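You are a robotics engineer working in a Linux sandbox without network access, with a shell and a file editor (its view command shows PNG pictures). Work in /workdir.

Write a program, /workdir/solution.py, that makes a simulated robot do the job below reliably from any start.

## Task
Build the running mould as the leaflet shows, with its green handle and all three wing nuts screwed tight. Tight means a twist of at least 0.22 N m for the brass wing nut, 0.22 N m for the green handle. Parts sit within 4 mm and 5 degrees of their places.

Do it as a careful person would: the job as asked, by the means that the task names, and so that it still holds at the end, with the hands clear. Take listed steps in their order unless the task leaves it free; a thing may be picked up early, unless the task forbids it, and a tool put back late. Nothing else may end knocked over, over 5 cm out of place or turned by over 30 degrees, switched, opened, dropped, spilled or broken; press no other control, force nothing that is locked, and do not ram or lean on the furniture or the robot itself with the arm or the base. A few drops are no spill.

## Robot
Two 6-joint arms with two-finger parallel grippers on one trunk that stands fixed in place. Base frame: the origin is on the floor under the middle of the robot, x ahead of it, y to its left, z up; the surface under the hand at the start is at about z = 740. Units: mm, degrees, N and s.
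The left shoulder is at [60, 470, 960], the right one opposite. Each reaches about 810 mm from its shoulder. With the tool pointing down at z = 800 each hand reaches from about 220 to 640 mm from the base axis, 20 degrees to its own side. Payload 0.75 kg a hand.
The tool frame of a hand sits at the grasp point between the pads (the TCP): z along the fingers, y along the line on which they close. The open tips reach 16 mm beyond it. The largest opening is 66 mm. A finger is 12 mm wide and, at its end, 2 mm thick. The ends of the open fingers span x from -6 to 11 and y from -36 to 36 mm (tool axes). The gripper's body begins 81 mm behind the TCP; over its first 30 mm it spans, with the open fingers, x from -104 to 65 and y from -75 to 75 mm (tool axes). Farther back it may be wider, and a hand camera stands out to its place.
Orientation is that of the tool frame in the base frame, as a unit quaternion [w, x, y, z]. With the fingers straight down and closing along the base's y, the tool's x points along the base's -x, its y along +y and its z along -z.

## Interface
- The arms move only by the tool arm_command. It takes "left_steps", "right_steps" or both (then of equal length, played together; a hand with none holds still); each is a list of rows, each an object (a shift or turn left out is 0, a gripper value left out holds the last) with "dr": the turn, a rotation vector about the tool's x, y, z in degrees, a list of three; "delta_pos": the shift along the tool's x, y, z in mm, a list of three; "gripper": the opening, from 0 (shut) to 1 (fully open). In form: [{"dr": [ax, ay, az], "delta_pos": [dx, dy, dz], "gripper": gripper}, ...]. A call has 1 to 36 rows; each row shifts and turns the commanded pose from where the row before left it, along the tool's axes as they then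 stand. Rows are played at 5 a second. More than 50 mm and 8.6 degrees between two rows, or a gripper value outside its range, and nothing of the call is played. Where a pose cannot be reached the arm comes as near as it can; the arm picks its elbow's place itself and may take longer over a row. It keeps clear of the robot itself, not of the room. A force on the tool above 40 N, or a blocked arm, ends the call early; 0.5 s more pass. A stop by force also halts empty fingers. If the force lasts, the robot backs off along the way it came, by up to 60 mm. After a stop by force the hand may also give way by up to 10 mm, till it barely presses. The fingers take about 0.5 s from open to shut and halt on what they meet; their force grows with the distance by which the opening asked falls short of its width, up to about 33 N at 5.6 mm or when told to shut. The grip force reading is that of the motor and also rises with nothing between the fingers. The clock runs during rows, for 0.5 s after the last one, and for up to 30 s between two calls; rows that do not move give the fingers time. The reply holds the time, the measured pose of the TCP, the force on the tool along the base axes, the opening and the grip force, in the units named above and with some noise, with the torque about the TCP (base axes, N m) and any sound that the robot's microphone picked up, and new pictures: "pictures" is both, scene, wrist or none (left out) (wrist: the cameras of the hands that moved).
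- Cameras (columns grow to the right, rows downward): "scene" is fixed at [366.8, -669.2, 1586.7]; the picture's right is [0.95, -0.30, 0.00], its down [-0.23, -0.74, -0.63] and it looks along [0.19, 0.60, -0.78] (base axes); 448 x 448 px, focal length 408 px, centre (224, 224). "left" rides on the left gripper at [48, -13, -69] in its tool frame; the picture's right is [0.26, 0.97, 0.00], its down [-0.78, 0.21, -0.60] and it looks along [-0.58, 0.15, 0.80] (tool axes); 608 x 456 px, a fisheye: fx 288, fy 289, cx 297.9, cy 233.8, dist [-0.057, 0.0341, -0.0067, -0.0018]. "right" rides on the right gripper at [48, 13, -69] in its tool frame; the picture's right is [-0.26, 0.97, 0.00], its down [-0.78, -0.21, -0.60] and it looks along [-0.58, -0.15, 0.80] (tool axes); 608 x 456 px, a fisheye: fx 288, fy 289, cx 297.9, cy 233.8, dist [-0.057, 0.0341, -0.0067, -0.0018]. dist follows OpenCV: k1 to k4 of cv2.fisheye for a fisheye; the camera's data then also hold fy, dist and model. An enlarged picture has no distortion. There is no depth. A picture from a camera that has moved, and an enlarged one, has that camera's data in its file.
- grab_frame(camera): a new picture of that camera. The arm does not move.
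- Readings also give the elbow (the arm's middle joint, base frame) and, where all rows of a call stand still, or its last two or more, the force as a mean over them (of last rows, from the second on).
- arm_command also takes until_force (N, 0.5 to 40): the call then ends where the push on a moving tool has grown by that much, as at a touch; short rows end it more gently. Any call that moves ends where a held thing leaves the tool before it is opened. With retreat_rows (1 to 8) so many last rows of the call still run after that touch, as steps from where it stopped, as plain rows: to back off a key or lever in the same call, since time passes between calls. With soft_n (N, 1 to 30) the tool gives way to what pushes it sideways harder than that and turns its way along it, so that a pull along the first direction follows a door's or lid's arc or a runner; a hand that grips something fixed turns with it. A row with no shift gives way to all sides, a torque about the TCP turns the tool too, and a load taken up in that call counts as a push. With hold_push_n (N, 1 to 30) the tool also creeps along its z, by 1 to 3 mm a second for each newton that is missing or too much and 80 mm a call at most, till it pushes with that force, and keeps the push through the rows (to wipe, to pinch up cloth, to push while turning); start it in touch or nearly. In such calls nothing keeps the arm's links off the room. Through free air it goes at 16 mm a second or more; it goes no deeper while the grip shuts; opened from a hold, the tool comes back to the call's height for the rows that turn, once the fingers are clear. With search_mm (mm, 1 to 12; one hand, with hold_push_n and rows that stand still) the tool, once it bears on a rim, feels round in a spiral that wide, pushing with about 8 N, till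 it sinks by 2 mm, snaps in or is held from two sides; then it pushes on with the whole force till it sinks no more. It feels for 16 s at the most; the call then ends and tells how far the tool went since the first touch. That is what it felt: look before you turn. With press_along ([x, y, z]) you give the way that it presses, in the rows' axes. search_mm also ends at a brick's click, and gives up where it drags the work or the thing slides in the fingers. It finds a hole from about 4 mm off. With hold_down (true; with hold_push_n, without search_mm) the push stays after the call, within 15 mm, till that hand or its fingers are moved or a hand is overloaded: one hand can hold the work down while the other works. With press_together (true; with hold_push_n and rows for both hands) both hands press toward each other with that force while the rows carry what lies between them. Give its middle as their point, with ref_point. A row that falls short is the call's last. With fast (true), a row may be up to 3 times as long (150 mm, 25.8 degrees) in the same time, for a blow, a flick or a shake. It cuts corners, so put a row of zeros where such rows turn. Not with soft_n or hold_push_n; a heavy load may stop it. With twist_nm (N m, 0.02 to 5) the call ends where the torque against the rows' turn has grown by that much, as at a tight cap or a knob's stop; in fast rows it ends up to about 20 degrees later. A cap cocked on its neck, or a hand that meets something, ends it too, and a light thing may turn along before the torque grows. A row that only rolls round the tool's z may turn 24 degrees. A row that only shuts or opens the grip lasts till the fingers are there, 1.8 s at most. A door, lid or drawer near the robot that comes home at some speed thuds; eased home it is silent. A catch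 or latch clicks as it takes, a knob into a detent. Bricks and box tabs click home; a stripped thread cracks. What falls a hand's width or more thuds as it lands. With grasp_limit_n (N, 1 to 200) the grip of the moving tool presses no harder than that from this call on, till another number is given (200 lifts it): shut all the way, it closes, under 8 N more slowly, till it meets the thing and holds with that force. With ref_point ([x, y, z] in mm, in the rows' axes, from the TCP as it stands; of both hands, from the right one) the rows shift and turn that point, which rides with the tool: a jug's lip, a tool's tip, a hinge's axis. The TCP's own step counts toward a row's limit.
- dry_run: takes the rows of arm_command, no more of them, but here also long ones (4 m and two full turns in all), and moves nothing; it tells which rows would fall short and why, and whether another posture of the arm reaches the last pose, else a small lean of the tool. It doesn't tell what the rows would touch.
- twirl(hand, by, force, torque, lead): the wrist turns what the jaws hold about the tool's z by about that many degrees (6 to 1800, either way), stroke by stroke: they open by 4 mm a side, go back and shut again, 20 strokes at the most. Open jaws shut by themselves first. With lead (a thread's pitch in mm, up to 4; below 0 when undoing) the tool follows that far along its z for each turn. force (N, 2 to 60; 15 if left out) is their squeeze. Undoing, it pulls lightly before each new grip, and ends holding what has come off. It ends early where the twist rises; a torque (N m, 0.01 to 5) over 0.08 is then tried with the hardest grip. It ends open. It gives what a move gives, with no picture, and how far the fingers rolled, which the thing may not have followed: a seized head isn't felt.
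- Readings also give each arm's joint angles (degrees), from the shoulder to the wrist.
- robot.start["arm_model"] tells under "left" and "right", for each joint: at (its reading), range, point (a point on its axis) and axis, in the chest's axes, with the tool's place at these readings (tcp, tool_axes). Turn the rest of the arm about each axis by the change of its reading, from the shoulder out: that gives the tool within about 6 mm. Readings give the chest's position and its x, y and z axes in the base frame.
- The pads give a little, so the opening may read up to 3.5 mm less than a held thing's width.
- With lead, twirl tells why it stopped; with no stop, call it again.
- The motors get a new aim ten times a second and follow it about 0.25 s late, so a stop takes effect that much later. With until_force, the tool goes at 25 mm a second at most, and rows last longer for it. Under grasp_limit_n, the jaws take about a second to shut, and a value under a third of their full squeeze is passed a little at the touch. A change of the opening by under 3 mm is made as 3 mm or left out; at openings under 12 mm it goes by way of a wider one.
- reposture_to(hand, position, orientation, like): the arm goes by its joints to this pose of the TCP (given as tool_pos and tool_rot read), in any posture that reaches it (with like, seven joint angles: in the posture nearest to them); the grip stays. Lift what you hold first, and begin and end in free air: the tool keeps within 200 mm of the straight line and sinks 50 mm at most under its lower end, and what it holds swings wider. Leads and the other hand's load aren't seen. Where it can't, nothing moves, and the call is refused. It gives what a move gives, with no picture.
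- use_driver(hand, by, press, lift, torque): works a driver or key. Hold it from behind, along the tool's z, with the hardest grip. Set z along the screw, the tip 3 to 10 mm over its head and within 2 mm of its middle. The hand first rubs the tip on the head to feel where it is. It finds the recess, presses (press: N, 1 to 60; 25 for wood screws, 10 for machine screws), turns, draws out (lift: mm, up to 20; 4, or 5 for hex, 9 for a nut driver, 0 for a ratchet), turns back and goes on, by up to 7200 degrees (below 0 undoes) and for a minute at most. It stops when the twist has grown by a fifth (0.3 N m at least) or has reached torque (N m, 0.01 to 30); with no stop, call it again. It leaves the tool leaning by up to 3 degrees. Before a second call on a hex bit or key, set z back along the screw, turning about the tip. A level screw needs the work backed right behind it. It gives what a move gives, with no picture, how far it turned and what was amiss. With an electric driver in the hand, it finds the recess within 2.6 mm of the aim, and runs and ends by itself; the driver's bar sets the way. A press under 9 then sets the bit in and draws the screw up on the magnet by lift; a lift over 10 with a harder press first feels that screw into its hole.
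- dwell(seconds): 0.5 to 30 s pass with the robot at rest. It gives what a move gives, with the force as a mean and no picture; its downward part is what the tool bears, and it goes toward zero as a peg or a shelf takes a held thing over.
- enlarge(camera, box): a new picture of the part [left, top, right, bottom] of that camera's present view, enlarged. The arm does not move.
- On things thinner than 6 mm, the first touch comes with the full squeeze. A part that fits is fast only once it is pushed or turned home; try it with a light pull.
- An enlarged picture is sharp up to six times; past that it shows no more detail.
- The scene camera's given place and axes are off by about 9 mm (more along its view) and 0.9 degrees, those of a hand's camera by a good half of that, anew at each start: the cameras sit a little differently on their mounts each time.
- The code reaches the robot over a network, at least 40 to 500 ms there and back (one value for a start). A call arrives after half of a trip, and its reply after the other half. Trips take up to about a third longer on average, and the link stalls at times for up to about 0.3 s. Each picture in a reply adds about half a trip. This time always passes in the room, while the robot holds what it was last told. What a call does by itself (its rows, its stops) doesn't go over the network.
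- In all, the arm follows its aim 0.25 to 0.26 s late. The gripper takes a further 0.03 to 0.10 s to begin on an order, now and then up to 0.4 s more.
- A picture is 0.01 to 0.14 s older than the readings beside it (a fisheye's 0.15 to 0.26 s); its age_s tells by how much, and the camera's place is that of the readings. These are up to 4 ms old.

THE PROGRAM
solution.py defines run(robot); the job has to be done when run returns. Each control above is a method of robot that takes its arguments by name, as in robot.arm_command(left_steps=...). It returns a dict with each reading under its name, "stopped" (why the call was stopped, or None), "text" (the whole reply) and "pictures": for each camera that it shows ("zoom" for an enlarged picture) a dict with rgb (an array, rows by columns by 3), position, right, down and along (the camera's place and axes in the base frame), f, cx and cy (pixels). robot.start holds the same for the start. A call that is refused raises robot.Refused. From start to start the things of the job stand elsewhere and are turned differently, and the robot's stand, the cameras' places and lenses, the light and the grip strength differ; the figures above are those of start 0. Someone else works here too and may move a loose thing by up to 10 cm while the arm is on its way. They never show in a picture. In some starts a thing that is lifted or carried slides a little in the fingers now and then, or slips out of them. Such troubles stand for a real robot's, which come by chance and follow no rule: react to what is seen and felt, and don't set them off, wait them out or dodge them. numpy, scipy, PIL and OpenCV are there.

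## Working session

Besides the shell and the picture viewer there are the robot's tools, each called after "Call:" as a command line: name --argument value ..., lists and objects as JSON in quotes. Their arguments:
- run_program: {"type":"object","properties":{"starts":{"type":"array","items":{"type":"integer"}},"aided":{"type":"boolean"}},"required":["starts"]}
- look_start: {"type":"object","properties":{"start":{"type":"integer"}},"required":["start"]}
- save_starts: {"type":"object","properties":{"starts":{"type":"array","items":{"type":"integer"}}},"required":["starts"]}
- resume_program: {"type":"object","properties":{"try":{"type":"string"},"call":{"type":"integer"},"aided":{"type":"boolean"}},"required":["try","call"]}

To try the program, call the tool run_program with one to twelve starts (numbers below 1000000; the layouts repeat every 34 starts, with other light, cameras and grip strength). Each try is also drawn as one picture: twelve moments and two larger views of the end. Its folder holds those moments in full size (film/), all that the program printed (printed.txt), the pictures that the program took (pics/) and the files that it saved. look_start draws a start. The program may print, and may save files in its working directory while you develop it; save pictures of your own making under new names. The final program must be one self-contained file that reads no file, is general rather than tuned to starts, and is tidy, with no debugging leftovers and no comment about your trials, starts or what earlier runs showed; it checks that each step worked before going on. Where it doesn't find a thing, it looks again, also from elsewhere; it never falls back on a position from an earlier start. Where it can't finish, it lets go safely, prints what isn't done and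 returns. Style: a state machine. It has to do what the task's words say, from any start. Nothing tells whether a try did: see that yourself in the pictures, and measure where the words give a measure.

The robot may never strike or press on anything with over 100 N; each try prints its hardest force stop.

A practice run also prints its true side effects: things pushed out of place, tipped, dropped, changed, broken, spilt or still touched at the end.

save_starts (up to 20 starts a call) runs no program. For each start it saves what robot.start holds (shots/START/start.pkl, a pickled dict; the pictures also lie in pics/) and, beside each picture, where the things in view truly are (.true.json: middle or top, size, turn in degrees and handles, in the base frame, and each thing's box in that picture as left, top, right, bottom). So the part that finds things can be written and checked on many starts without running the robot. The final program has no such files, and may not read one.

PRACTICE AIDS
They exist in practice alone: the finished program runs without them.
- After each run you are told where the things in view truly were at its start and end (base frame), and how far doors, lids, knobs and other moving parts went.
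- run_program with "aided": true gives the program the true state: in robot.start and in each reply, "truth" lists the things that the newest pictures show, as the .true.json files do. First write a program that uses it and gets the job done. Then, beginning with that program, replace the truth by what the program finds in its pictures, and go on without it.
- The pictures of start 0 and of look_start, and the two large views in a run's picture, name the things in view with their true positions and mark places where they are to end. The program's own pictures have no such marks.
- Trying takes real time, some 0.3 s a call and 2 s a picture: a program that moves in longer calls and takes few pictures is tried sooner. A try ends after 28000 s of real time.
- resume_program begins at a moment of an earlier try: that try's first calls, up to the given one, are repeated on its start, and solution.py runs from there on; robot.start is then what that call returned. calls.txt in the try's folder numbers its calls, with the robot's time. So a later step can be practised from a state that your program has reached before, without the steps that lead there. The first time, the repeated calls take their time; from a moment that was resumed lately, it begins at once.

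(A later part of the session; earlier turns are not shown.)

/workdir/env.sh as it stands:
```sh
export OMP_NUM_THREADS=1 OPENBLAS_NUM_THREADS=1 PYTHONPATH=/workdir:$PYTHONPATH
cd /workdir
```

```bash
. /workdir/env.sh; cd /workdir; cat src/p9_*.py
```

```text
# ---------------------------------------------------------------- building the mould

FEELERS = np.vstack([np.zeros((2, 3)), circle(0.9, 5)[[0, 2, 4, 1, 3]], circle(1.7, 5)[[1, 3, 0, 2, 4]], circle(2.5, 4)[[1, 3, 0, 2]]])
SWINGS = (0, 0, 1, -1, 0, 2, -2, 1, -1, 0, 3, -3, 0, 0, 0, 0)
TIPPED = 4.0
RIDGE = np.mgrid[-9:10:18, 60:151:10, 73:74].reshape(3, -1).T
Gate = collections.namedtuple('Gate', 'height points lean', defaults=[np.zeros(3)])


def gates(state, flipped):
    """The heights above its seat at which these points of a part may catch, and the way to lean it past."""
    far = (-89 if flipped else 89) * X
    return {State.STOCK: [Gate(61, [[0, 0, 18]]), Gate(21.5, [[0, 25, 18]])],
            State.TEMPLATE: [Gate(32.7, [[0, 132, 70]]), Gate(14, [[0, 20, 56]], -X), Gate(8.9, [[0, 0, 70]])],
            State.LOW_BRACE: [Gate(30.7, [far]), Gate(19, [-far])], State.HIGH_BRACE: [Gate(19, [far, -far])]}[state]


def feelers(gate, pivot):
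    """Small moves with which a part feels its way past a gate; it swings about the pivot once that sits on a stud."""
    points = np.array(gate.points)
    if pivot is None:
        return [shifted(turned(np.eye(4), rz(0.4 * swing), points.mean(0)), off) for off, swing in zip(FEELERS, SWINGS)]
    return [shifted(turned(np.eye(4), rz(np.degrees(swing / norm((points[0] - pivot)[:2]))), pivot), (1 + index % 3) * gate.lean)
            for index, swing in enumerate(SWINGS[:12])]


class Builder(Handler):
    """Puts the parts on the slipper's studs."""

    @property
    def slipper(self):
        return self.named('slipper')[0]

    def stud(self, name):
        return apply(levelled(self.named(STUDS[name].part)[0].T, BENCH), STUDS[name].top)

    def seats(self, state):
        """Where the part of a step belongs, as the mould now stands."""
        part, stud, nominal = PLACES[state]
        if part == 'template':
            return levelled(self.named('stock')[0].T, BENCH)[None]
        if part == 'brace':
            return brace_seats(self.stud(stud), self.stud('stock'), BENCH + nominal[0, 2, 3])
        if part in SCREWS:
            return seats(self.stud(stud)[:2], BENCH + nominal[0, 2, 3], ANY_WAY)
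        return levelled(self.slipper.T, BENCH) @ nominal

    def mount(self, body, T):
        body.T = T
        body.mount(self.slipper)

    def track(self, views, aloft=False, extra=None):
        """Fits the slipper and what is mounted on it to new pictures, if these show enough of it; extra things are fitted along."""
        slipper, before, extra = self.slipper, levelled(self.slipper.T, BENCH), extra or {}
        riders = {body: body.seat for body in self.bodies if body.base is slipper}
        loose = {body: slack([0.4, 0.4, 0.2], [0.2, 0.2, 1], pivot=body.T[:3, 3] - body.centre) for body in riders}
        loose[slipper] = slack([4, 4, 4], [2, 2, 3]) if aloft else slack([4, 4, 0.3], [0.2, 0.2, 3])
        origins = {thing: thing.seat for thing in extra}

        def reset(T, seats):
            slipper.T = T
            for thing, seat in seats.items():
                thing.seat = seat

        def attempt(T):
            reset(T, riders | origins)
            scores = fit(views, loose | extra, self.others(*loose, *extra))
            scores = np.array([scores[body] for body in loose])
            return scores.prod(1).sum() / (scores[:, 1].sum() + 5), scores[:, 1].sum()

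        score, count = attempt(before)
        if count < 40:
            trace(self, 'track: too little', count)
            return reset(before, riders)
        if score < 0.55:
            pivot = views[0].arm.tool(views[0].q)[:3, 3]
            starts = [shifted(turned(before, rz(yaw), pivot), by) for yaw in (0, -4, 4) for by in [0, *circle(5, 5)]]
            starts += [turned(before, rz(yaw), pivot) for yaw in range(-8, -41, -5)]
            score, count = attempt(max(starts, key=attempt))
        if score < SEEN:
            reset(before, riders | origins)
            raise Lost(slipper, 'is not where it was')
        swinging = [body for body in self.named('stock') + self.named('template') if body in riders]
        if swinging and max(view.sees(apply(swinging[-1].T, RIDGE), self.bodies).mean() for view in views) > 0.4:
            riders.update({body: seats(CENTRE_STUD, 0, [np.clip(azimuth(swinging[-1].seat[:3, 0]), -2, 2)])[0] for body in swinging})
        trace(self, 'track', score, int(count), difference(slipper.T, before)[[0, 1, 2, 5]], *[f'stock yaw {azimuth(s[:3, 0]):.2f}' for b, s in riders.items() if b.name == 'stock'], *[difference(t.T, s) for t, s in origins.items()])
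        reset(slipper.T, riders)

    def watch(self, arm, quiet=False):
        """Looks where the load and the mould are. An observing camera is aligned with the arm's own by what both of them see."""
        self.quiet = quiet
        views = self.glance(arm)
        if len(views) == 1:
            self.track(views)
        else:
            self.track(views, extra={arm.load: grip_slack(arm), views[1]: slack(0.7, 0.15)})
            arm.carry(arm.load, inv(arm.tool()) @ arm.load.T)
        self.quiet = False
        return views

    def observe(self, arm, seat):
        """Has the other hand watch from the side, as the load hides the mould from its own hand's camera."""
        way = arm.postures(np.array([shifted(seat, rise * Z) @ inv(arm.hold) for rise in (0, 40)]))
        other, target = self.other(arm), arm.load.at(shifted(seat, 20 * Z))
        cost, goal = self.vantage(other, target, (190, 240, 300), (22, 35, 48), shunned=way[np.isfinite(way).all(1)])
        if np.isfinite(cost):
            self.go(other, goal)
            self.play(other, [other.aim] * 2)
            arm.observed = True
        trace(self, 'observer', cost, apply(inv(target.T), other.camera()[:3, 3]) - target.shape.centre)

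    def height(self, body, T, points):
        """How far the highest of these points of a body lies above its place at T."""
        return (apply(body.T, points) - apply(T, points))[:, 2].max()

    def feed(self, arm, goal, points, floor, step=2.5):
        """Lowers the load in short steps till these points of it are down to floor above their goal.

        It ends early where the load stands on something or tips in the fingers. Returns the height that is left.
        """
        stalls, left, hold = 0, self.height(arm.load, goal(), points), arm.hold
        while left > floor and stalls < 2 and gap(hold, arm.hold)[1] < TIPPED:
            down = 3.5 if stalls else np.clip((left - floor) / 1.5, 2.5, step)
            self.follow(arm, [self.posture(arm, shifted(goal(), (left - down) * Z) @ inv(arm.hold))], 0.1)
            self.watch(arm, True)
            before, left = left, self.height(arm.load, goal(), points)
            stalls = stalls + 1 if before - left < 1 else 0
            trace(self, 'feed', *(apply(inv(goal()) @ arm.load.T, points) - points).round(1), f'tip {gap(hold, arm.hold)[1]:.1f}')
        return left

    def lower(self, arm, state, way):
        """Lets the load down over its studs, this way round. The template starts aside, so that its plate misses the stock."""
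        body, passes, met = arm.load, gates(state, way), np.zeros((0, 3))
        first, aside = passes[0].height, 4.0 * (state is State.TEMPLATE)

        def seat():
            return self.seats(state)[way]

        def above(height, off=0.0):
            return seat() @ pose(None, [off, 0, height]) @ inv(arm.hold)

        self.reach(arm, seat() @ pose(None, OVERHEAD[body.name]) @ inv(arm.hold))
        self.watch(arm)
        if state is not State.STOCK:
            self.observe(arm, seat())
            self.watch(arm)
        if aside:
            self.line(arm, above(OVERHEAD[body.name][2], aside))
            self.feed(arm, lambda: seat() @ pose(None, aside * X), passes[0].points, first + 14, 10)
        self.place(arm, above(first + 8), speed=30)
        self.watch(arm)
        for gate in passes:
            moves, met = feelers(gate, met[0] if len(met) else None), np.vstack([met, gate.points])
            self.feed(arm, lambda: seat() @ moves[0], met, gate.height + 5, 5)
            for move in moves:
                if self.feed(arm, lambda: seat() @ move, met, gate.height - 4) < gate.height - 3:
                    break
                self.line(arm, above(gate.height + 3), 20)
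                self.watch(arm)
            else:
                raise Setback(f'the {body.name} does not go over its studs')
        if self.feed(arm, seat, met, -3, 4) > 2.5:
            raise Setback(f'the {body.name} does not go home')
        self.let_go(arm)
        self.mount(body, seat())
        self.watch(arm)

    def overview(self, count):
        """So many pictures of the whole mould from different sides."""
        views = self.look_round(self.slipper.at(self.slipper.T @ pose(None, 50 * Y + 20 * Z)), count, 250)
        self.track(views)
        return views

    @property
    def skew(self):
        """By how many degrees the stock was last seen to stand askew in the slipper."""
        return azimuth(self.named('stock')[0].seat[:3, 0])


# ---------------------------------------------------------------- screwing

PITCH, ROLL, WIDE, PULL, HOLD = 1.25, 160.0, 56.0, 7.0, 16.0
SEATED, BITING, ENOUGH, TIGHT = 0.07, 0.27, 0.55, 0.66
SQUARE, STOCK_FOOT = 0.3, 155.0
Twist = collections.namedtuple('Twist', 'push short behind deeper opening sweep strokes')
TWISTS = dict(nut=Twist(3, -9, 80, 2, 22, 110, 1), handle=Twist(12, 0.7, 0, 0, 0, 140, 5))


class Screwer(Builder):
    """Turns the handle and the wing nuts on; the other hand holds the mould down for the last twist."""

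    def upright(self, arm, point, roll):
        """A pose for the load upright at a point, with the wrist rolled about so far clockwise."""
        outward = (point - arm.shoulder) * [1, 1, 0]
        T = frame(-Z, np.cross(Z, outward), point) @ pose(rz(roll)) @ arm.hold
        return pose(levelled(T, 0)[:3, :3], point)

    def roll(self, arm, by, rate=100.0, **options):
        """Turns only the wrist, clockwise by so many degrees, at so many a second."""
        count = max(int(np.ceil(abs(by) / rate * 5)), 1)
        aims = [arm.aim + np.eye(6)[5] * arm.side * by * share for share in np.linspace(0, 1, count + 1)[1:]]
        self.play(arm, aims + aims[-1:], **options)

    def on_stud(self, body, stud):
        return pose(levelled(body.T, 0)[:3, :3], [*self.stud(stud)[:2], body.T[2, 3]])

    def holds(self, arm, stud):
        """Pulls lightly at the load; tells whether the stud comes along with it."""
        start = arm.tool()
        self.line(arm, shifted(start, PULL * Z), 20)
        self.track(self.glance(arm), True)
        apart = arm.load.T[2, 3] - apply(self.named(STUDS[stud].part)[0].T, STUDS[stud].top)[2]
        trace(self, 'pull', apart, arm.tool()[2, 3] - start[2, 3], self.slipper.T[2, 3] - BENCH, rvec(self.slipper.T)[:2])
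        self.line(arm, start, 15)
        self.watch(arm)
        return apart < 0.5

    def start_thread(self, arm, stud):
        """Sets the load on a stud, turns it till its thread has taken, and opens the fingers."""
        body, foot = arm.load, np.zeros((1, 3))

        def at(height, roll, off=0):
            return self.upright(arm, self.stud(stud) + off + height * Z, roll)

        def winding(height, first, last, off):
            return [self.posture(arm, at(height, roll, off) @ inv(arm.hold)) for roll in np.linspace(first, last, 17)[1:]]

        def takes(rest, path):
            try:
                arm.push = TWISTS[body.name].push
                self.follow(arm, path, relax=False)
                self.lean(arm, 0)
                self.watch(arm)
                trace(self, 'thread', rest, self.height(body, at(0, ROLL), foot), arm.q[5], arm.width)
                return self.height(body, at(0, ROLL), foot) < min(rest - 0.7, -2.1) or self.holds(arm, stud)
            except Setback as setback:
                if arm.side * arm.q[5] < 60 - ROLL or not arm.load:
                    raise
                arm.load = None
                raise Lost(body, f'was left on its stud: {setback}') from setback

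        self.reach(arm, at(25, -ROLL) @ inv(arm.hold))
        self.watch(arm)
        for off in FEELERS[:8]:
            if angle_between(arm.hold[:3, 2], -Z) > TIPPED:
                raise Setback(f'the {body.name} has tipped in the fingers')
            self.place(arm, at(5, -ROLL, off) @ inv(arm.hold), 1.0, 30)
            self.watch(arm)
            rest = self.feed(arm, lambda: at(0, -ROLL, off), foot, -4)
            if rest < 0.1 and norm((body.T[:3, 3] - self.stud(stud))[:2]) < 2:
                if takes(rest, winding(rest - 3.5, -ROLL, ROLL, off)):
                    self.grip(arm, WIDE)
                    arm.load = None
                    return self.mount(body, self.on_stud(body, stud))
                self.follow(arm, winding(1, ROLL, -ROLL, off))
            self.line(arm, shifted(arm.tool(), (7 - rest) * Z), 20)
            self.watch(arm)
        raise Setback(f'the thread of the {body.name} does not take')

    def sight(self, arm, body, stud):
        """Sees how far a screw on its stud has turned and sunk."""
        views = self.watch(arm)
        starts = [self.on_stud(body, stud) @ pose(rz(yaw)) for yaw in range(0, 180, 20 if body.name == 'nut' else 180)]
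        before = body.T
        score = best_fit(views, body, self.others(body), starts, slack([0.5, 0.5, 1.5], [0.5, 0.5, 15]))
        trace(self, 'sight', body.name, score, 'height', body.T[2, 3] - self.stud(stud)[2], 'yaw', azimuth(body.seat[:3, 0]), difference(body.T, before)[[0, 1, 2, 5]])
        if score < SEEN:
            body.mount(None)
            raise Lost(body, 'is not on its stud')
        self.mount(body, self.on_stud(body, stud))

    def stances(self, arm, body, stud, behind, sweep):
        """Tool poses round a screw with the fingers so far behind its wings, from which the wrist can sweep on."""
        T = self.on_stud(body, stud)
        tools = np.array([T @ pose(rz(behind + yaw)) @ GRASPS[body.name][0].T for yaw in range(0, 360, 180 if body.name == 'nut' else 15)])
        rolls = arm.side * arm.postures(tools)[:, 5]
        return [tools[i] for i in np.argsort(rolls) if -ROLL - 6 < rolls[i] < ROLL + 6 - sweep]

    def hover(self, arm, T):
        """Brings the open fingers above a tool pose at a screw."""
        self.back_off(arm)
        self.grip(arm, WIDE)
        self.reach(arm, shifted(T, RISE * Z))

    def straddle(self, arm, body, stud, T):
        """Stands the open fingers round a screw in this pose, corrected by a look at the screw."""
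        stance = inv(body.T) @ T

        def tool():
            options = [body.T @ pose(rz(yaw)) @ stance for yaw in (0, 180)]
            return min(options, key=lambda option: gap(option, T)[1])

        if arm.tool()[2, 3] > T[2, 3] + 15:
            self.sight(arm, body, stud)
            self.line(arm, tool(), 35)
        else:
            self.roll(arm, arm.side * (self.posture(arm, T)[5] - arm.q[5]))
        self.sight(arm, body, stud)
        if self.settle(arm, tool(), 0.9, 4) > 4:
            raise Setback(f'the fingers do not get round the {body.name}')

    def clasp(self, body, stud, liking):
        """Grips a screw on its stud in the stance that is most to this liking; returns the arm."""
        arm = min(self.arms, key=lambda arm: upright_strain(arm, body.centre[None] + 15 * Z)[0] + ramp(norm(arm.tool()[:3, 3] - body.centre), 50, 100))
        stances = self.stances(arm, body, stud, 0, 0)
        if not stances:
            raise Lost(self.slipper, 'is out of reach')
        T = max(stances, key=liking) if liking else stances[0]
        if arm.adrift or gap(arm.tool(), T)[0] > 10:
            self.hover(arm, T)
        self.straddle(arm, body, stud, T)
        self.grip(arm, 0)
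        return arm

    def release(self, arm, body, start):
        """Lets go of a screw that has turned with the wrist from this angle on."""
        rolled = arm.side * (arm.q[5] - start)
        trace(self, 'stroke', start, rolled, arm.twist, arm.width)
        self.mount(body, shifted(body.T @ pose(rz(-rolled)), -rolled / 360 * PITCH * Z))
        if arm.push:
            self.lean(arm, 0)
        self.grip(arm, WIDE)

    def run_down(self, body, stud, seat):
        """Turns a nut down till it meets its seat at this height, the handle till just short of it.

        The hand bears down meanwhile, so that the thread does not lift the mould.
        """
        floor = seat + TWISTS[body.name].short
        for _ in range(14):
            if body.T[2, 3] < floor + 0.15:
                return
            arm, stopped = self.clasp(body, stud, None), False
            self.lean(arm, TWISTS[body.name].push)
            start, height = arm.q[5], body.T[2, 3]
            try:
                self.roll(arm, np.clip((height - floor) / PITCH * 360, 0, ROLL - arm.side * start), 45 if height < seat + 2.3 else 100, twist_nm=SEATED)
            except Stopped as stop:
                stopped = True
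                if 'torque' not in str(stop):
                    raise
            self.release(arm, body, start)
            if stopped:
                self.back_off(arm)
                if body.T[2, 3] < seat + 1.2:
                    return
        raise Setback(f'the {body.name} does not come down on its seat')

    def square(self, handle):
        """Shifts the mould by its loose handle, so that the stock swings square on its far foot; the braces need that."""
        arm = self.clasp(handle, 'centre', lambda T: -T[:3, 0] @ self.slipper.T[:3, 1])
        for _ in range(5):
            self.watch(arm)
            if abs(self.skew) < SQUARE:
                break
            self.line(arm, shifted(arm.tool(), -np.radians(self.skew) * STOCK_FOOT * self.slipper.T[:3, 0]), 15)
        self.grip(arm, WIDE)

    def prop(self, state, worker, postures):
        """The cost and the pose with which the other hand best holds the mould, clear of the worker's postures."""
        arm, tools, best = self.other(worker), levelled(self.slipper.T, BENCH) @ props(state), (np.inf, None)
        for cost, T in sorted(zip(strain(arm, tools, True), tools), key=lambda option: option[0]):
            for back in (0, RISE):
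                above = backed(shifted(T, 12 * Z), back, True)
                q, hand = arm.postures(above), [arm.hand(above, 0)]
                free = room(arm, q, hand, self.bodies) if cost < best[0] and np.isfinite(q).all() else 0
                apart = min(arm_gap(arm, q, hand, worker, posture) for posture in postures) if free > 4 else 0
                cost += ramp(free, 11, 4) + ramp(apart, 40, 15) if apart > 15 else np.inf
            best = min(best, (cost, T), key=lambda option: option[0])
        return best

    def hold_down(self, arm, T):
        self.grip(arm, 0)
        self.go(arm, self.posture(arm, backed(shifted(T, 12 * Z), RISE, True)))
        self.press(arm, T, HOLD)

    def team(self, state, body):
        """The cost, the arm and the pose for the last twist of a screw, and the pose in which the other hand holds the mould."""
        twist, stud, options = TWISTS[body.name], PLACES[state].stud, []
        for arm in self.arms:
            for T in self.stances(arm, body, stud, twist.behind, twist.sweep)[::1 if body.name == 'nut' else 4]:
                swept = arm.postures(np.array([T @ pose(rz(roll)) for roll in np.linspace(0, twist.sweep, 4)] + [shifted(T, RISE * Z)]))
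                cost = upright_strain(arm, T[None, :3, 3])[0]
                if np.isfinite(swept).all() and all(cost + 0.5 < option[0] for option in options):
                    holding, prop = self.prop(state, arm, swept)
                    options.append((cost + holding, arm, shifted(T, -twist.deeper * Z), prop))
        return min(options, key=lambda option: option[0], default=(np.inf, None, None, None))

    def wrench(self, state, body, undo=False):
        """Twists a screw tight, or slackens it, while the mould is held: the handle in the grip, a nut by the sides of its wings."""
        twist, stud, (cost, arm, T, prop) = TWISTS[body.name], PLACES[state].stud, self.team(state, body)
        if not np.isfinite(cost):
            raise Setback('no hand can hold the mould')
        T, most, hard = T @ pose(rz(twist.sweep * undo)), 0.0, 0
        self.hover(arm, T)
        self.hold_down(self.other(arm), prop)
        for _ in range(2 if undo else twist.strokes):
            self.straddle(arm, body, stud, T)
            self.grip(arm, twist.opening)
            self.lean(arm, twist.push * (not twist.opening))
            start = arm.q[5]
            while most < TIGHT and hard < 18 and abs(arm.q[5] - start) < twist.sweep - 8:
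                if not self.other(arm).push:
                    self.lean(self.other(arm), HOLD)
                self.roll(arm, -22 if undo else 4 if arm.twist > BITING else 10, 25)
                most, hard = max(most, arm.twist), hard + (arm.twist > BITING)
                trace(self, 'twist', arm.side * (arm.q[5] - start), arm.twist, arm.width)
            self.release(arm, body, start)
            if most > ENOUGH or hard == 18:
                break
        self.sight(arm, body, stud)
        self.back_off(arm)
        self.back_off(self.other(arm))
        if not undo and most < ENOUGH:
            raise Setback(f'the {body.name} is not tight yet')
```

```bash
. /workdir/env.sh; cd /workdir; cat src/p9z*.py
```

```text
# ---------------------------------------------------------------- the job

THINGS = dict(leaflet=1, stock=1, slipper=1, brace=2, template=1, rest=1, handle=1, nut=3)
PATIENCE, AWKWARD, ASKEW = 8, 4.5, 0.8


class Job(Screwer):
    """The state machine: a state for each step of the leaflet, and one that deals with setbacks."""

    def __init__(self, robot):
        super().__init__(robot)
        self.site = self.trouble = None
        self.parts, self.finished, self.setbacks = {}, set(), collections.Counter()

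    def run(self):
        handlers = {State.SURVEY: self.look_about, State.PREPARE: self.prepare, State.SLIPPER: self.set_slipper,
                    State.CHECK: self.check, State.RECOVER: self.recover, State.GIVE_UP: self.give_up}
        handlers.update({state: functools.partial(self.screw_on if place.part in SCREWS else self.put_on, state)
                         for state, place in PLACES.items() if place.stud})
        state = self.pending()
        while state is not State.DONE:
            try:
                trace(self, '==', state.name)
                state = handlers[state]()
            except Exception as trouble:
                print(f'{state.name}: {trouble}')
                trace(self, blame(trouble))
                self.trouble = trouble
                self.setbacks[self.pending()] += 1
                if state is State.GIVE_UP:
                    return
                state = State.RECOVER if self.setbacks[self.pending()] < PATIENCE else State.GIVE_UP

    def pending(self):
        return next(state for state in State if state not in self.finished)

    def finish(self, state):
        self.finished.add(state)
        return self.pending()

    def part(self, state):
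        """The part for a step: of like parts, the one in a hand, or else by the shortest ways."""
        if state in self.parts and self.parts[state].base:
            return self.parts[state]
        name = PLACES[state].part
        steps = [s for s, place in PLACES.items() if place.part == name and not (s in self.parts and self.parts[s].base)]
        loose, held = [body for body in self.named(name) if not body.base], [arm.load for arm in self.arms]

        def cost(order):
            ways = [norm(body.centre - (self.site @ PLACES[s].seats[0])[:3, 3]) ** 2 for s, body in zip(steps, order)]
            return order[0] not in held, sum(ways)

        self.parts.update(zip(steps, min(itertools.permutations(loose), key=cost)))
        return self.parts[state]

    def look_about(self):
        """Calibrates the arms and finds all things; what is missing is sought again from other postures."""
        self.bodies, views = [], self.survey(10.0 * bool(self.setbacks))
        if not calibrate(self.arms, views):
            raise Setback('the pictures of the bench do not agree')
        self.bench = bench_outline(views)
        for again in (False, True):
            for name, count in THINGS.items():
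                if len(self.named(name)) < count:
                    self.bodies += find(views, name, LEAFLET_AREA if name == 'leaflet' else WORK_AREA, self.bench, self.bodies,
                                        count - len(self.named(name)))
            missing = [name for name, count in THINGS.items() if len(self.named(name)) < count]
            trace(self, *[f'{b.name[:4]} {b.score:.2f}' for b in self.bodies], missing)
            if missing and not again:
                views += self.survey(10.0)
        if set(missing) - {'leaflet'}:
            raise Setback(f'not found: {", ".join(missing)}')
        return self.finish(State.SURVEY)

    def prepare(self):
        """Chooses where to build, and clears that site."""
        if self.site is None:
            self.site = self.best_site()
            trace(self, 'site', self.site[:2, 3], azimuth(self.site[:3, 0]), gap(self.site, self.slipper.T))
        self.make_room(False)
        return self.finish(State.PREPARE)

    def best_site(self):
        """The site that does best in a rehearsal, of those that look about as good at first sight."""
        options = []
        for site, rough in zip(*sites(self, self.slipper)):
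            if all(rough + 16 < cost for cost, _ in options):
                options.append((rough + self.rehearse(site), site))
                trace(self, 'site?', site[:2, 3], azimuth(site[:3, 0]), rough, options[-1][0] - rough)
        return min(options, key=lambda option: option[0])[1]

    def rehearse(self, site):
        """What it would cost to bring the large parts to a site and to tighten the screws there."""
        stage, cost, mould = copy.copy(self), 0.0, ghosts(site)
        fixtures = [body for body in self.bodies if body.name not in GRASPS]
        gone = [body for body in self.others(*fixtures) if min(separation(body, ghost) for ghost in mould[:2]) < ELBOW_ROOM]
        for index, (state, place) in enumerate(PLACES.items()):
            if place.part in SCREWS:
                stage.bodies, screw = fixtures + mould[:index + 1], mould[index]
                cost += min(2 * max(stage.team(state, screw.at(screw.T @ pose(rz(yaw))))[0] for yaw in (0, 60, 120)), 2 * DEAD_END)
            elif place.part != 'brace':
                body = self.named(place.part)[0]
                cost += min(Plan(self, body, site @ place.seats, 0.0, mould[:index], gone=gone).total, DEAD_END)
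                gone.append(body)
        return cost

    def make_room(self, foresee):
        """Puts aside the parts that lie on the site and, with foresight, those that the mould would bar the way to."""
        self.reserved = ghosts(self.site)
        states = [state for state, place in PLACES.items() if place.stud and state not in self.finished]
        for state in states * 2:
            body, standing = self.part(state), ghosts(self.site, state)
            task, held = (body, self.site @ PLACES[state].seats, 0.0, standing), any(arm.load is body for arm in self.arms)
            if body.base:
                continue
            if foresee and not held and not self.failures[body] and picking_cost(self, body, self.others(body)) > AWKWARD and best_slide(self, body):
                self.slide(body)
            move = held or min(separation(body, ghost) for ghost in standing[:2]) < ELBOW_ROOM - 6
            if foresee and not move:
                gone = [self.part(earlier) for earlier in states[:states.index(state)]]
                move = Plan(self, *task, aside=True).total + 0.7 < min(Plan(self, *task, gone=gone).total, DEAD_END)
            if move:
                self.put_aside(*task)

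    def put_aside(self, body, goals, costs, standing):
        step = self.bring(body, goals, costs, standing, True)
        self.put(step.arm, step.T)

    def set_slipper(self):
        if (np.array(gap(self.site, self.slipper.T)) > (12, 5)).any():
            step = self.bring(self.slipper, [self.site])
            self.put(step.arm, step.T)
        self.site = levelled(self.slipper.T, BENCH)
        self.make_room(True)
        return self.finish(State.SLIPPER)

    def put_on(self, state):
        body = self.part(state)
        if not body.base:
            step = self.bring(body, self.seats(state))
            self.lower(step.arm, state, int(np.argmin([gap(seat, step.T)[1] for seat in self.seats(state)])))
        return self.finish(state)

    def screw_on(self, state):
        body, stud = self.part(state), PLACES[state].stud
        if not body.base:
            self.start_thread(self.bring(body, self.seats(state)).arm, stud)
        self.run_down(body, stud, self.seats(state)[0, 2, 3])
        if state is State.HANDLE:
            self.clamp(body)
        else:
            self.wrench(state, body)
        return self.finish(state)

    def clamp(self, handle):
        """Tightens the handle, and does so anew if it has clamped the stock askew."""
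        for attempt in range(4):
            if attempt:
                self.wrench(State.HANDLE, handle, undo=True)
            self.square(handle)
            self.wrench(State.HANDLE, handle)
            self.overview(2)
            if abs(self.skew) < ASKEW + 0.1 * attempt:
                return

    def check(self):
        """Looks the mould over from several sides and takes the hands away."""
        views = self.overview(3)
        for state, body in self.parts.items():
            twin = body.at(body.T)
            score = refine(views, twin, self.others(body), loose=slack(2, 2))
            trace(self, state.name, score, difference(twin.T, body.T))
            if score < SEEN or norm(twin.centre - body.centre) > 4:
                print(f'The {state.name.lower().replace("_", " ")} was not seen in its place at the end.')
        for arm in self.arms:
            self.park(arm)
        print('All steps are done.')
        return State.DONE

    def free_hands(self, anyhow):
        for arm in self.arms:
            if arm.load and arm.width < 0.5 * arm.grasp.width:
                self.dropped(arm)
            if not arm.load and arm.width > 3 and self.clearance(arm, arm.q) < 15:
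                self.grip(arm, arm.width + 16)
        for arm in sorted(self.arms, key=lambda arm: bool(arm.load)):
            self.back_off(arm)
        for arm in self.arms:
            if arm.load:
                self.unload(arm, anyhow)

    def try_place(self, views, body):
        """Mounts a lost part if the views show it in its place or on its stud."""
        state = self.pending()
        if self.parts.get(state) is not body or body.base:
            return
        self.track(nearest_views(views, self.slipper, self.others(self.slipper), 4))
        places, screw = self.seats(state), body.name in SCREWS
        twin = body.at(shifted(places[0], 3 * screw * Z))
        known = self.others(body)
        score = best_fit(nearest_views(views, twin, known, 4), twin, known, shifted(places, 3 * screw * Z), slack([1, 1, 3], [1, 1, 15]))
        off = twin.T[:3, 3] - places[0, :3, 3]
        trace(self, 'in place?', score, off)
        if score > 0.5 and norm(off[:2]) < 3 and off[2] < (7.5 if screw else 2.5):
            self.mount(body, twin.T)

    def recover(self):
        """Frees the hands and looks again where everything is."""
        count, lost = self.setbacks[self.pending()], getattr(self.trouble, 'body', None)
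        self.free_hands(count > 2)
        if State.SURVEY in self.finished:
            views, loose = self.survey(10.0 * (count > 1)), self.others(*(arm.load for arm in self.arms))
            if lost in loose:
                views += self.look_round(lost, 3, 200 + lost.shape.radius)
                self.try_place(views, lost)
            if lost in self.review(views, loose):
                raise Lost(lost, 'is nowhere to be seen')
        return self.pending()

    def give_up(self):
        """Says what is not done, puts down what is held and takes the hands away."""
        print('Not done:', ', '.join(state.name.lower().replace('_', ' ') for state in PLACES if state not in self.finished))
        try:
            self.free_hands(True)
        finally:
            for arm in self.arms:
                self.park(arm)
        return State.DONE


def run(robot):
    Job(robot).run()
```

```bash
. /workdir/env.sh; cd /workdir; cat src/p8_*.py
```

```text
# ---------------------------------------------------------------- handling the parts

SEEN = 0.36
NEAR = 14.0
DRAG = 8.0


class Stuck(Setback):
    """No hand can get at a part."""

    def __init__(self, body):
        super().__init__(f'there is no free way to move the {body.name}')
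        self.body = body


def levelled(T, z):
    return pose(rz(azimuth(T[:3, 0])), [T[0, 3], T[1, 3], z])


def grip_slack(arm):
    return slack([3, 1, 3], [2, 6, 2], arm.tool()[:3, :3], arm.tool()[:3, 3] - arm.load.centre)


def best_fit(views, body, known, starts, loose, reaches=(8, 4, 2)):
    """Fits the body from each of these poses, leaves it at the best and returns its score."""
    twins = [body.at(T) for T in starts]
    scores = [refine(views, twin, known, reaches, loose) for twin in twins]
    best = int(np.argmax(np.array(scores) + 0.01 * (np.arange(len(scores)) == 0)))
    body.T = twins[best].T
    return scores[best]


class Handler(Rig):
    """Looks for the parts, picks them up, passes them on and puts them down."""

    def glance(self, arm):
        """Pictures from the arm at rest, and from the other if that observes its load; they tell how the load sits in the fingers."""
        self.play(arm, [arm.aim])
        views = [self.view(each) for each in (arm, self.other(arm))[:2 if arm.load and arm.observed else 1]]
        if arm.load:
            self.inspect(arm, views)
        return views

    def inspect(self, arm, views):
        body, tool = arm.load, arm.tool()
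        if arm.width < 0.5 * arm.grasp.width:
            raise self.dropped(arm)
        loose, known = grip_slack(arm), self.others(body)
        seeming, slides = shifted(arm.hold, arm.illusion), [pose(None, by * X) for by in (0, -3, 3)]
        score = best_fit(views, body, known, [tool @ slide @ seeming for slide in slides], loose)
        if score < 0.85 * arm.sureness:
            slides = [pose(ry(tip), x * X + z * Z) for tip, x, z in itertools.product((0, -9, 9), (0, -6, 6), (0, -4, 4))]
            score = best_fit(views, body, known, [body.T] + [tool @ slide @ seeming for slide in slides], loose)
        trace(self, 'inspect', body.name, f'{score:.2f}', difference(inv(tool) @ body.T, seeming), arm.width, arm.illusion)
        arm.sureness = score
        arm.carry(body, shifted(inv(tool) @ body.T, -arm.illusion))

    def confirm(self, views, body):
        """Fits a part that lies on the bench to new pictures."""
        before, known = body.T, self.others(body)
        score = best_fit(views, body, known, [before] + rolled(body), None)
        if score < 0.55:
            shifts = [shifted(before, by) for by in circle(4, 6)] + [shifted(before, by) for by in circle(9, 10)]
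            score = best_fit(views, body, known, [body.T] + shifts, None)
        trace(self, 'confirm', body.name, f'{score:.2f}', difference(body.T, before))
        if score < SEEN:
            body.T = before
            raise Lost(body, 'is not where it was')

    def vantage(self, arm, body, distances, heights=(45, 60, 80), taken=(), shunned=()):
        """A posture from which the arm's camera sees a body well, not as these views do, and clear of these postures of the other arm."""
        cameras, other = [], self.other(arm)
        for distance, bearing, height, roll in itertools.product(distances, range(0, 360, 30), heights, range(0, 360, 30)):
            back = rz(bearing) @ ry(-height) @ X
            if all(angle_between(back, view.centre - body.centre) > 30 for view in taken):
                cameras.append(frame(-back, rz(roll) @ X, body.centre + distance * back) @ pose(rx(-12)))
        cameras = np.array(cameras)
        tools = cameras @ inv(arm.eye())
        postures = arm.postures(tools)
        cost = strain(arm, tools) + np.nan_to_num(np.abs(postures - arm.q) @ [1, 1, 1, 0.5, 0.5, 0.3]) / 150
        cost += norm(cameras[:, :3, 3] - body.centre) / 50
        points, found = apply(body.T, probes(body.name)[0][:40]), []
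        for index in np.argsort(cost)[:np.isfinite(cost).sum()]:
            q, hand = postures[index], arm.hand(tools[index])
            if len(found) < 30 and self.clearance(arm, q) > 25 and all(arm_gap(arm, q, [hand], other, theirs) > 30 for theirs in shunned):
                view = View(arm.picture, cameras[index], [arm.hand(hand.T, whole=False), other.hand()])
                found.append((cost[index] + 4 * (1 - view.sees(points, self.others(body, other.load)).mean()), q))
        return min(found, key=lambda f: f[0], default=(np.inf, None))

    def look_round(self, body, count, distance):
        """Pictures of a body's place from several sides, taken by empty hands."""
        views = []
        for _ in range(count):
            options = [(*self.vantage(arm, body, [distance], taken=views), arm) for arm in self.arms if not arm.load]
            cost, goal, arm = min(options, key=lambda option: option[0], default=(np.inf, None, None))
            if np.isfinite(cost):
                self.go(arm, goal)
                views += self.glance(arm)
        return views

    def review(self, views, bodies):
        """Fits these bodies to new views, and searches them for those that are not where they were; returns the missing."""
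        doubts, missing = {}, []
        for body in bodies:
            twin, known = body.at(body.T), self.others(body)
            near = nearest_views(views, twin, known, 6) if body.base is None else []
            score = refine(near, twin, known) if near else 1.0
            body.T = twin.T if score > SEEN else body.T
            if score < 0.55:
                doubts[body] = score
        for body, score in list(doubts.items()):
            known = self.others(*doubts, *(other for other in self.bodies if other.base is body))
            found = find(views, body.name, LEAFLET_AREA if body.name == 'leaflet' else WORK_AREA, self.bench, known)
            trace(self, 'doubt', body.name, score, *[x for f in found for x in (f.score, difference(f.T, body.T))])
            if found and found[0].score > score:
                body.T = found[0].T
            elif score < SEEN:
                missing.append(body)
            del doubts[body]
        return missing

    def park(self, arm):
        self.other(arm).observed = False
        self.back_off(arm)
        self.go(arm, PARK)

    def reach(self, arm, T):
        """Takes the tool to a pose by a free way; the other arm makes room."""
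        self.park(self.other(arm))
        self.go(arm, self.posture(arm, T))

    def place(self, arm, T, within=1.2, speed=60.0):
        self.line(arm, T, speed)
        return self.settle(arm, T, within, 3)

    def withdraw(self, arm, T):
        """Takes the tool straight away to a pose, or upwards as best it can."""
        if np.isfinite(arm.postures(T)).all():
            self.line(arm, T)
        else:
            self.follow(arm, [arm.raised(arm.q, RISE)], 0.2)

    def back_off(self, arm):
        """Takes a hand away from what it is near: a load upwards, empty fingers by the freest way."""
        def freedom(way):
            postures = arm.postures(np.array([shifted(arm.tool(), by * way) for by in (8, 20, 35)]))
            return sum(self.clearance(arm, q) if np.isfinite(q).all() else -FAR for q in postures)

        if arm.push:
            arm.push = 0.0
            self.line(arm, shifted(arm.tool(), 12 * Z), 20)
        for _ in range(3):
            if self.clearance(arm, arm.q) < 15:
                way = Z if arm.load else max((Z, -way_in(arm.tool()), -arm.tool()[:3, 2]), key=freedom)
                self.withdraw(arm, shifted(arm.tool(), 35 * way))

    def lean(self, arm, force):
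        """Bears down with this force on what the hand touches or grips."""
        way, aims = bool(force) * np.clip((self.posture(arm, shifted(arm.tool(), -8 * Z)) - arm.q) / 0.2, -1, 1), []
        for arm.push in np.linspace(arm.push, force, 5):
            aims.append(arm.aim_for(arm.q, way))
        self.play(arm, aims + aims[-1:])

    def press(self, arm, T, force):
        """Brings shut fingertips down on what they touch at T, and keeps them pressed on it."""
        self.place(arm, shifted(T, 10 * Z), 2.5)
        self.line(arm, shifted(T, -Z), 20)
        self.lean(arm, force)
        trace(self, 'pressing', difference(arm.tool(), T)[:3], angle_between(T[:3, 2], -Z))
        if arm.tool()[2, 3] < T[2, 3] - 4:
            raise Setback('the fingertips have missed what they were to press on')

    def take(self, arm, body, grasp):
        """Closes the fingers on a part that they stand round."""
        self.grip(arm, 0)
        if not -6 < arm.width - grasp.width < 4:
            width = arm.width
            self.grip(arm, grasp.opening)
            raise Lost(body, f'was not gripped as meant: the fingers closed to {width:.0f} mm')
        seen, meant = inv(arm.tool()) @ body.T, inv(grasp.T)
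        tip = rvec(seen[:3, :3] @ meant[:3, :3].T)[1]
        slide = apply(seen @ grasp.T, np.zeros(3)) * [1, 0, 1]
        arm.grasp, arm.sureness, arm.illusion, arm.observed = grasp, 0.55, np.zeros(3), False
        arm.carry(body, pose(ry(tip), slide) @ meant)

    def gauge(self, arm):
        """Learns how far the camera misjudges a narrow load, while that still stands where it is known to be."""
        known = arm.hold
        self.glance(arm)
        arm.illusion = (arm.hold @ inv(known))[:3, 3] * [1, 0, 1]
        arm.carry(arm.load, shifted(arm.hold, -arm.illusion))

    def pick(self, arm, body, grasp):
        """Lifts a part, unless a close look shows that it does not lie right for this grasp."""
        self.grip(arm, grasp.opening)
        for back, move in ((RISE, self.reach), (NEAR, self.place)):
            move(arm, backed(body.T @ grasp.T, back))
            self.confirm(self.glance(arm), body)
            if abs((body.T @ grasp.T)[2, 1]) > grasp.slant + 0.05 or lowest(arm.hand(body.T @ grasp.T, grasp.opening)) < -2:
                return self.back_off(arm)
        self.failures[body, grasp] += 1
        self.line(arm, body.T @ grasp.T, 30)
        if self.settle(arm, body.T @ grasp.T, 0.8, 3) > 4:
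            raise Lost(body, 'could not be reached: the fingers met something')
        self.take(arm, body, grasp)
        self.failures[body, grasp] -= 1
        if body.name == 'stock':
            self.gauge(arm)
        self.withdraw(arm, shifted(arm.tool(), RISE * Z))
        self.glance(arm)

    def let_go(self, arm, aloft=False):
        self.grip(arm, arm.grasp.opening)
        arm.load = None
        self.withdraw(arm, backed(arm.tool(), RISE, aloft))

    def put(self, arm, T):
        body = arm.load
        self.reach(arm, shifted(T, RISE * Z) @ inv(arm.hold))
        self.glance(arm)
        self.place(arm, shifted(T, 6 * Z) @ inv(arm.hold))
        self.line(arm, shifted(T, -Z) @ inv(arm.hold), 15)
        self.let_go(arm)
        body.T = T
        self.confirm(self.glance(arm), body)

    def unload(self, arm, anyhow):
        """Puts a load down where it can be taken again; if need be, lets go of it as it is held, just above the bench."""
        body = arm.load
        steps = Plan(self, body, [body.T], np.inf, aside=True).steps
        if len(steps) == 1:
            return self.put(arm, steps[0].T)
        poses, costs = set_downs(self, body, [body.T[:3, :3]])
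        tools = poses @ inv(arm.hold)
        tools = shifted(tools, max(0, 3 - lowest(arm.hand(tools[0], arm.grasp.opening))) * Z)
        for T in tools[np.argsort(costs + strain(arm, tools))[:300 * anyhow]]:
            if tightness(arm, T, arm.grasp.opening, self.others(body)) < 1:
                return self.put(arm, T @ arm.hold)

    def hand_over(self, giver, T, taker, grasp):
        body, views = giver.load, []
        self.reach(giver, T @ inv(giver.hold))
        self.glance(giver)
        self.grip(taker, grasp.opening)
        self.go(taker, self.posture(taker, backed(body.T @ grasp.T, RISE, True)))
        for back, slides in ((RISE, itertools.product((0, -6, 6), (0, -5, 5, -10, 10))), (NEAR, [(0, 0)])):
            self.place(taker, backed(body.T @ grasp.T, back, True))
            views += self.glance(taker)
            before, starts = body.T, [giver.tool() @ shifted(giver.hold, [x, 0, z]) for x, z in slides]
            score = best_fit(views, body, self.others(body), starts, slack(3, 4))
            trace(self, 'taker sees', score, difference(inv(giver.tool()) @ body.T, giver.hold))
            giver.hold = inv(giver.tool()) @ (body.T if score > SEEN else before)
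        self.failures[body, grasp] += 1
        self.place(taker, body.T @ grasp.T, 1.0, 30)
        self.take(taker, body, grasp)
        self.failures[body, grasp] -= 1
        self.let_go(giver, True)
        self.glance(taker)

    def slide(self, body):
        """With shut fingertips, slides a part that no grasp gets at along the bench."""
        way = best_slide(self, body)
        if not way:
            raise Stuck(body)
        (arm, T, by, pressing), before = way, body.centre
        trace(self, 'slide', body.name, arm.name, by, angle_between(T[:3, 2], -Z), pressing)
        self.reach(arm, backed(T, RISE))
        self.confirm(self.glance(arm), body)
        self.grip(arm, 0)
        self.failures[body] += 1
        T = shifted(T, (body.centre - before) * [1, 1, 0])
        if pressing:
            self.press(arm, T, DRAG)
            self.line(arm, shifted(arm.tool(), by), 40)
        else:
            self.place(arm, backed(T, NEAR))
            self.place(arm, T, speed=30)
            self.line(arm, shifted(T, by + 8 * unit(by)), 40)
            self.line(arm, shifted(T, by))
        trace(self, 'slid', difference(arm.tool(), shifted(T, by))[:3])
        body.T = shifted(body.T, by)
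        self.back_off(arm)
        self.grip(arm, OPEN)
        if self.review(self.look_round(body, 2, 200 + body.shape.radius), [body]):
            raise Lost(body, 'has not slid as meant')

    def bring(self, body, goals, costs=0.0, ghosts=(), aside=False):
        """Moves a part till a hand holds it ready for the last step of its plan; returns that step."""
        for _ in range(10):
            steps = Plan(self, body, goals, costs, ghosts, aside).steps
            trace(self, body.name, show(steps))
            if not steps and any(arm.load is body for arm in self.arms):
                raise Stuck(body)
            if not steps:
                self.slide(body)
                continue
            step = steps[0]
            if len(steps) == 1:
                return step
            if step.kind == START:
                body.T = step.T
                self.pick(step.arm, body, step.grasp)
            elif step.kind == DOWN:
                self.put(step.arm, step.T)
            else:
                self.hand_over(step.arm, step.T, steps[1].arm, steps[1].grasp)
        raise Setback(f'the {body.name} does not get to its place')
```

```bash
. /workdir/env.sh; cd /workdir; cat src/p5_*.py
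```

```text
# ---------------------------------------------------------------- moving about

PARK = np.array([-30, -35, 120, 0, 90, 0.0])
SURVEY = np.array([[-13, -14, 129, -21, 51, -59], [-6, -12, 127, -20, 54, -106], [-5, 18, 94, -23, 56, -52],
                   [41, 24, 92, -63, 80, -106], [42, 43, 61, -53, 98, -128], [56, 45, 51, -42, 54, -128],
                   [33, 28, 76, -24, 52, -148], [36, 17, 106, 65, 56, 9], [55, 10, 99, -9, 79, 41],
                   [15, 17, 82, 6, 64, 149], [-12, 10, 108, 55, 35, 133]], float)
FAR = 40.0
TRUNK = Body('trunk', Shape().block((0, 187), (-900, 900), (700, 847)).done(2000), np.eye(4))


class Setback(Exception):
    """A move that did not work; the state machine looks again and tries once more."""


class Stopped(Setback):
    """The robot has ended a move early."""


class Lost(Setback):
    """A part is not where it was taken to be."""

    def __init__(self, body, why):
        super().__init__(f'the {body.name} {why}')
        self.body = body


def separation(a, b):
    """How far two bodies are apart, up to FAR; below 0 where they meet."""
    least = FAR
    if norm(a.centre - b.centre) < a.shape.radius + b.shape.radius + FAR:
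        for one, other in ((a, b), (b, a)):
            points = apply(inv(other.T) @ one.T, one.shape.skin)
            points = points[(np.abs(points - other.shape.centre) < other.shape.half + FAR).all(1)]
            if len(points):
                least = min(least, float(other.shape.distance(points).min()))
    return least


def limb_gap(limbs, body):
    if norm(limbs - body.centre).min() > body.shape.radius + LIMB + FAR:
        return FAR
    return float(body.shape.distance(apply(inv(body.T), limbs)).min() - LIMB)


def arm_gap(arm, q, moving, other, their_q):
    """How near an arm and the bodies that move with it come to the other arm."""
    limbs, theirs, their_hand = arm.limbs(q), other.limbs(their_q), other.hand(other.tool(their_q))
    return min(norm(limbs[:, None] - theirs).min() - 2 * LIMB, limb_gap(limbs, their_hand),
               *(min(limb_gap(theirs, body), separation(body, their_hand)) for body in moving))


def room(arm, q, moving, bodies):
    """How near an arm and the bodies that move with it come to the robot's trunk and to these bodies on the bench."""
    limbs = arm.limbs(q)
    least = min(limbs[:, 2].min() - LIMB - BENCH, *(separation(part, TRUNK) for part in moving))
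    for body in bodies:
        least = min(least, *(separation(part, body) for part in moving), limb_gap(limbs, body))
    return float(least)


def lowest(body):
    return float(apply(body.T, body.shape.corners)[:, 2].min() - BENCH)


class Rig:
    """Both arms and the things on the bench: moves that keep clear of them, and pictures."""

    def __init__(self, robot):
        self.robot = robot
        self.arms = [Arm(name, robot.start) for name in ('left', 'right')]
        self.bodies, self.reserved, self.bench = [], [], None
        self.failures = collections.Counter()
        self.random = np.random.default_rng(0)

    def other(self, arm):
        return self.arms[arm is self.arms[0]]

    def others(self, *bodies):
        return [body for body in self.bodies if body not in bodies]

    def named(self, name):
        return [body for body in self.bodies if body.name == name]

    def call(self, control, **arguments):
        try:
            reply = getattr(self.robot, control)(**arguments)
        except self.robot.Refused as refusal:
            raise Setback(f'{control} was refused: {refusal}') from refusal
        if 'left_tool_pos' in reply:
            for arm in self.arms:
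                arm.read(reply)
                if arm.load:
                    arm.load.T = arm.tool() @ arm.hold
        return reply

    def dropped(self, arm):
        """The setback of a load that has gone; till it is found, it is taken to lie right below."""
        body, arm.load = arm.load, None
        body.T = shifted(body.T, -lowest(body) * Z)
        return Lost(body, 'has slipped out of the fingers')

    def play(self, arm, aims, **options):
        """Sends the arm's aim through these joint angles, one row each. A stop makes both arms lose their aims."""
        aims = [aim for a, b in zip([arm.aim] + aims, aims) for aim in arm.bridge(a, b)]
        for first in range(0, len(aims), 36):
            why = 'refused'
            try:
                reply = self.call('arm_command', **{arm.name + '_steps': [arm.row(aim) for aim in aims[first:first + 36]]}, **options)
                why = reply['stopped'] or 'out of reach' * ('out of reach' in reply['text'])
            finally:
                for each in self.arms if why else []:
                    each.push, each.adrift = 0.0, True
                    each.told(each.aim_for(each.q))
            if 'left the tool' in why:
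                if arm.load:
                    raise self.dropped(arm)
                return
            if why:
                raise Stopped(f'the {arm.name} arm was stopped: {why}')

    def follow(self, arm, path, pace=1.0, relax=True):
        """Leads the readings through these postures, at this share of the full speed.

        Relaxed, the arm ends with no strain on its joints' friction, so that it stays where it is.
        """
        aims, start = [], arm.q
        for goal in path:
            count = int(np.ceil(arm.effort(start, goal) / pace))
            way = np.clip((goal - start) / 0.06, -1, 1)
            shares = np.linspace(0, 1, max(count, 1) + 1)[1:]
            if goal is path[-1] and count > 1:
                shares = np.r_[shares[:-1], 1 - 0.45 / count, 1 - 0.12 / count, 1]
            aims += [arm.aim_for(q, way) for q in start + shares[:, None] * (goal - start)]
            start = goal
        self.play(arm, aims + aims[-1:] + [aims[-1], arm.aim_for(start)] * relax)

    def resume(self, arm):
        """Tells the arm its aim anew, as after a stop; it has to stand in free air."""
        arm.told(arm.aim_for(arm.q))
        self.call('reposture_to', hand=arm.name, position=arm.sent[:3, 3].tolist(), like=np.insert(arm.aim, 2, 0).tolist(),
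                  orientation=Rotation.from_matrix(arm.sent[:3, :3]).as_quat()[[3, 0, 1, 2]].tolist())
        arm.adrift = False

    def posture(self, arm, T):
        q = arm.postures(T)
        if np.isnan(q).any():
            raise Setback(f'the {arm.name} arm cannot reach {T[:3, 3].round()}')
        return q

    def line(self, arm, T, speed=60.0):
        """Moves the tool straight to a pose at so many mm a second."""
        start = arm.tool()
        count = int(max(np.array(gap(start, T)) / [15, 6])) + 1
        path = [self.posture(arm, blend(start, T, share)) for share in np.linspace(0, 1, count + 1)[1:]]
        if np.abs(np.diff([arm.q] + path, axis=0)).max() > 60:
            raise Setback(f'the {arm.name} wrist would have to flip')
        self.follow(arm, path, speed / 225)

    def settle(self, arm, T, within=0.8, tries=5, tips=circle(15, 3, 10)):
        """Corrects the aim till these points of the tool stand where they are at T; tells the miss."""
        goal = self.posture(arm, T)
        for attempt in range(tries + 1):
            miss = norm((apply(arm.tool(), tips) - apply(T, tips)) * [1, 1, 0.6]).max()
            if miss < within or attempt == tries:
                return miss
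            self.follow(arm, [arm.spared(goal)], 0.2)

    def view(self, arm):
        picture = self.call('grab_frame', camera=arm.name)['pictures'][arm.name]
        view = View(picture, arm.camera(), [arm.hand(whole=False), self.other(arm).hand()])
        view.arm, view.q, view.width = arm, arm.q, arm.width
        return view

    def clearance(self, arm, q):
        """How near the arm and its load come to the bench, the things on it and the other arm."""
        T, other = arm.tool(q), self.other(arm)
        moving = [arm.hand(T)] + ([arm.load.at(T @ arm.hold)] if arm.load else [])
        return min(room(arm, q, moving, self.others(arm.load)), *map(lowest, moving), arm_gap(arm, q, moving, other, other.q))

    def passable(self, arm, path, ends, margin):
        """Whether a path keeps the margin, or near its ends no less than they have."""
        counts = [int(3 * arm.effort(a, b)) + 2 for a, b in zip(path, path[1:])]
        steps = np.vstack([np.linspace(a, b, n)[1:] for a, b, n in zip(path, path[1:], counts)])
        if min((ry(q[1]) @ (UPPER_ARM + ry(q[2]) @ Z * FOREARM))[0] for q in steps) < OUTREACH - 20:
            return False
        for index in self.random.permutation(len(steps) - 1):
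            needed = min(margin, ends[0] + 2 * index - 1, ends[1] + 2 * (len(steps) - index - 2) - 1)
            if self.clearance(arm, steps[index]) < needed:
                return False
        return True

    def route(self, arm, goal):
        """Postures that lead to the goal over and round everything."""
        ends = self.clearance(arm, arm.q), self.clearance(arm, goal)
        for margin in (30, 15):
            for attempt in range(40):
                rise = (0, 50, 100, 170)[attempt % 4]
                via = [arm.raised(arm.q, rise), arm.raised(goal, rise)] if rise else []
                if attempt >= 4:
                    middle = (arm.q + goal) / 2 + self.random.normal(size=6) * [10, 0, 0, 20, 20, 30]
                    middle[1:3] += self.random.uniform(0, 0.8, 2) * (PARK - middle)[1:3]
                    via.insert(len(via) // 2, np.clip(middle, LIMITS[:, 0] + 10, LIMITS[:, 1] - 10))
                if self.passable(arm, [arm.q] + via + [goal], ends, margin):
                    return via + [goal]
        raise Setback(f'no free way for the {arm.name} arm')

    def go(self, arm, goal):
        if (arm.adrift or np.abs(arm.aim - arm.aim_for(arm.q)).max() > 1.3) and self.clearance(arm, arm.q) > 10:
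            self.resume(arm)
        if np.abs(goal - arm.q).max() > 1.5:
            self.follow(arm, self.route(arm, goal), 0.7 if arm.load else 1.0)

    def grip(self, arm, opening, **options):
        arm.opening = float(np.clip(opening, 0, OPEN))
        self.play(arm, [arm.aim] * 3, **options)

    def survey(self, vary=0.0):
        """Pictures of the whole bench from high above it, in postures varied by so many degrees."""
        views = []
        for arm in self.arms:
            self.go(arm, PARK)
        for arm in [arm for arm in self.arms if not arm.load]:
            for q in SURVEY:
                self.follow(arm, [q + vary * self.random.uniform(-1, 1, 6) * [0.5, 0, 0, 1, 1, 2]])
                self.play(arm, [arm.aim] * 2)
                views.append(self.view(arm))
            self.follow(arm, [PARK])
        return views
```

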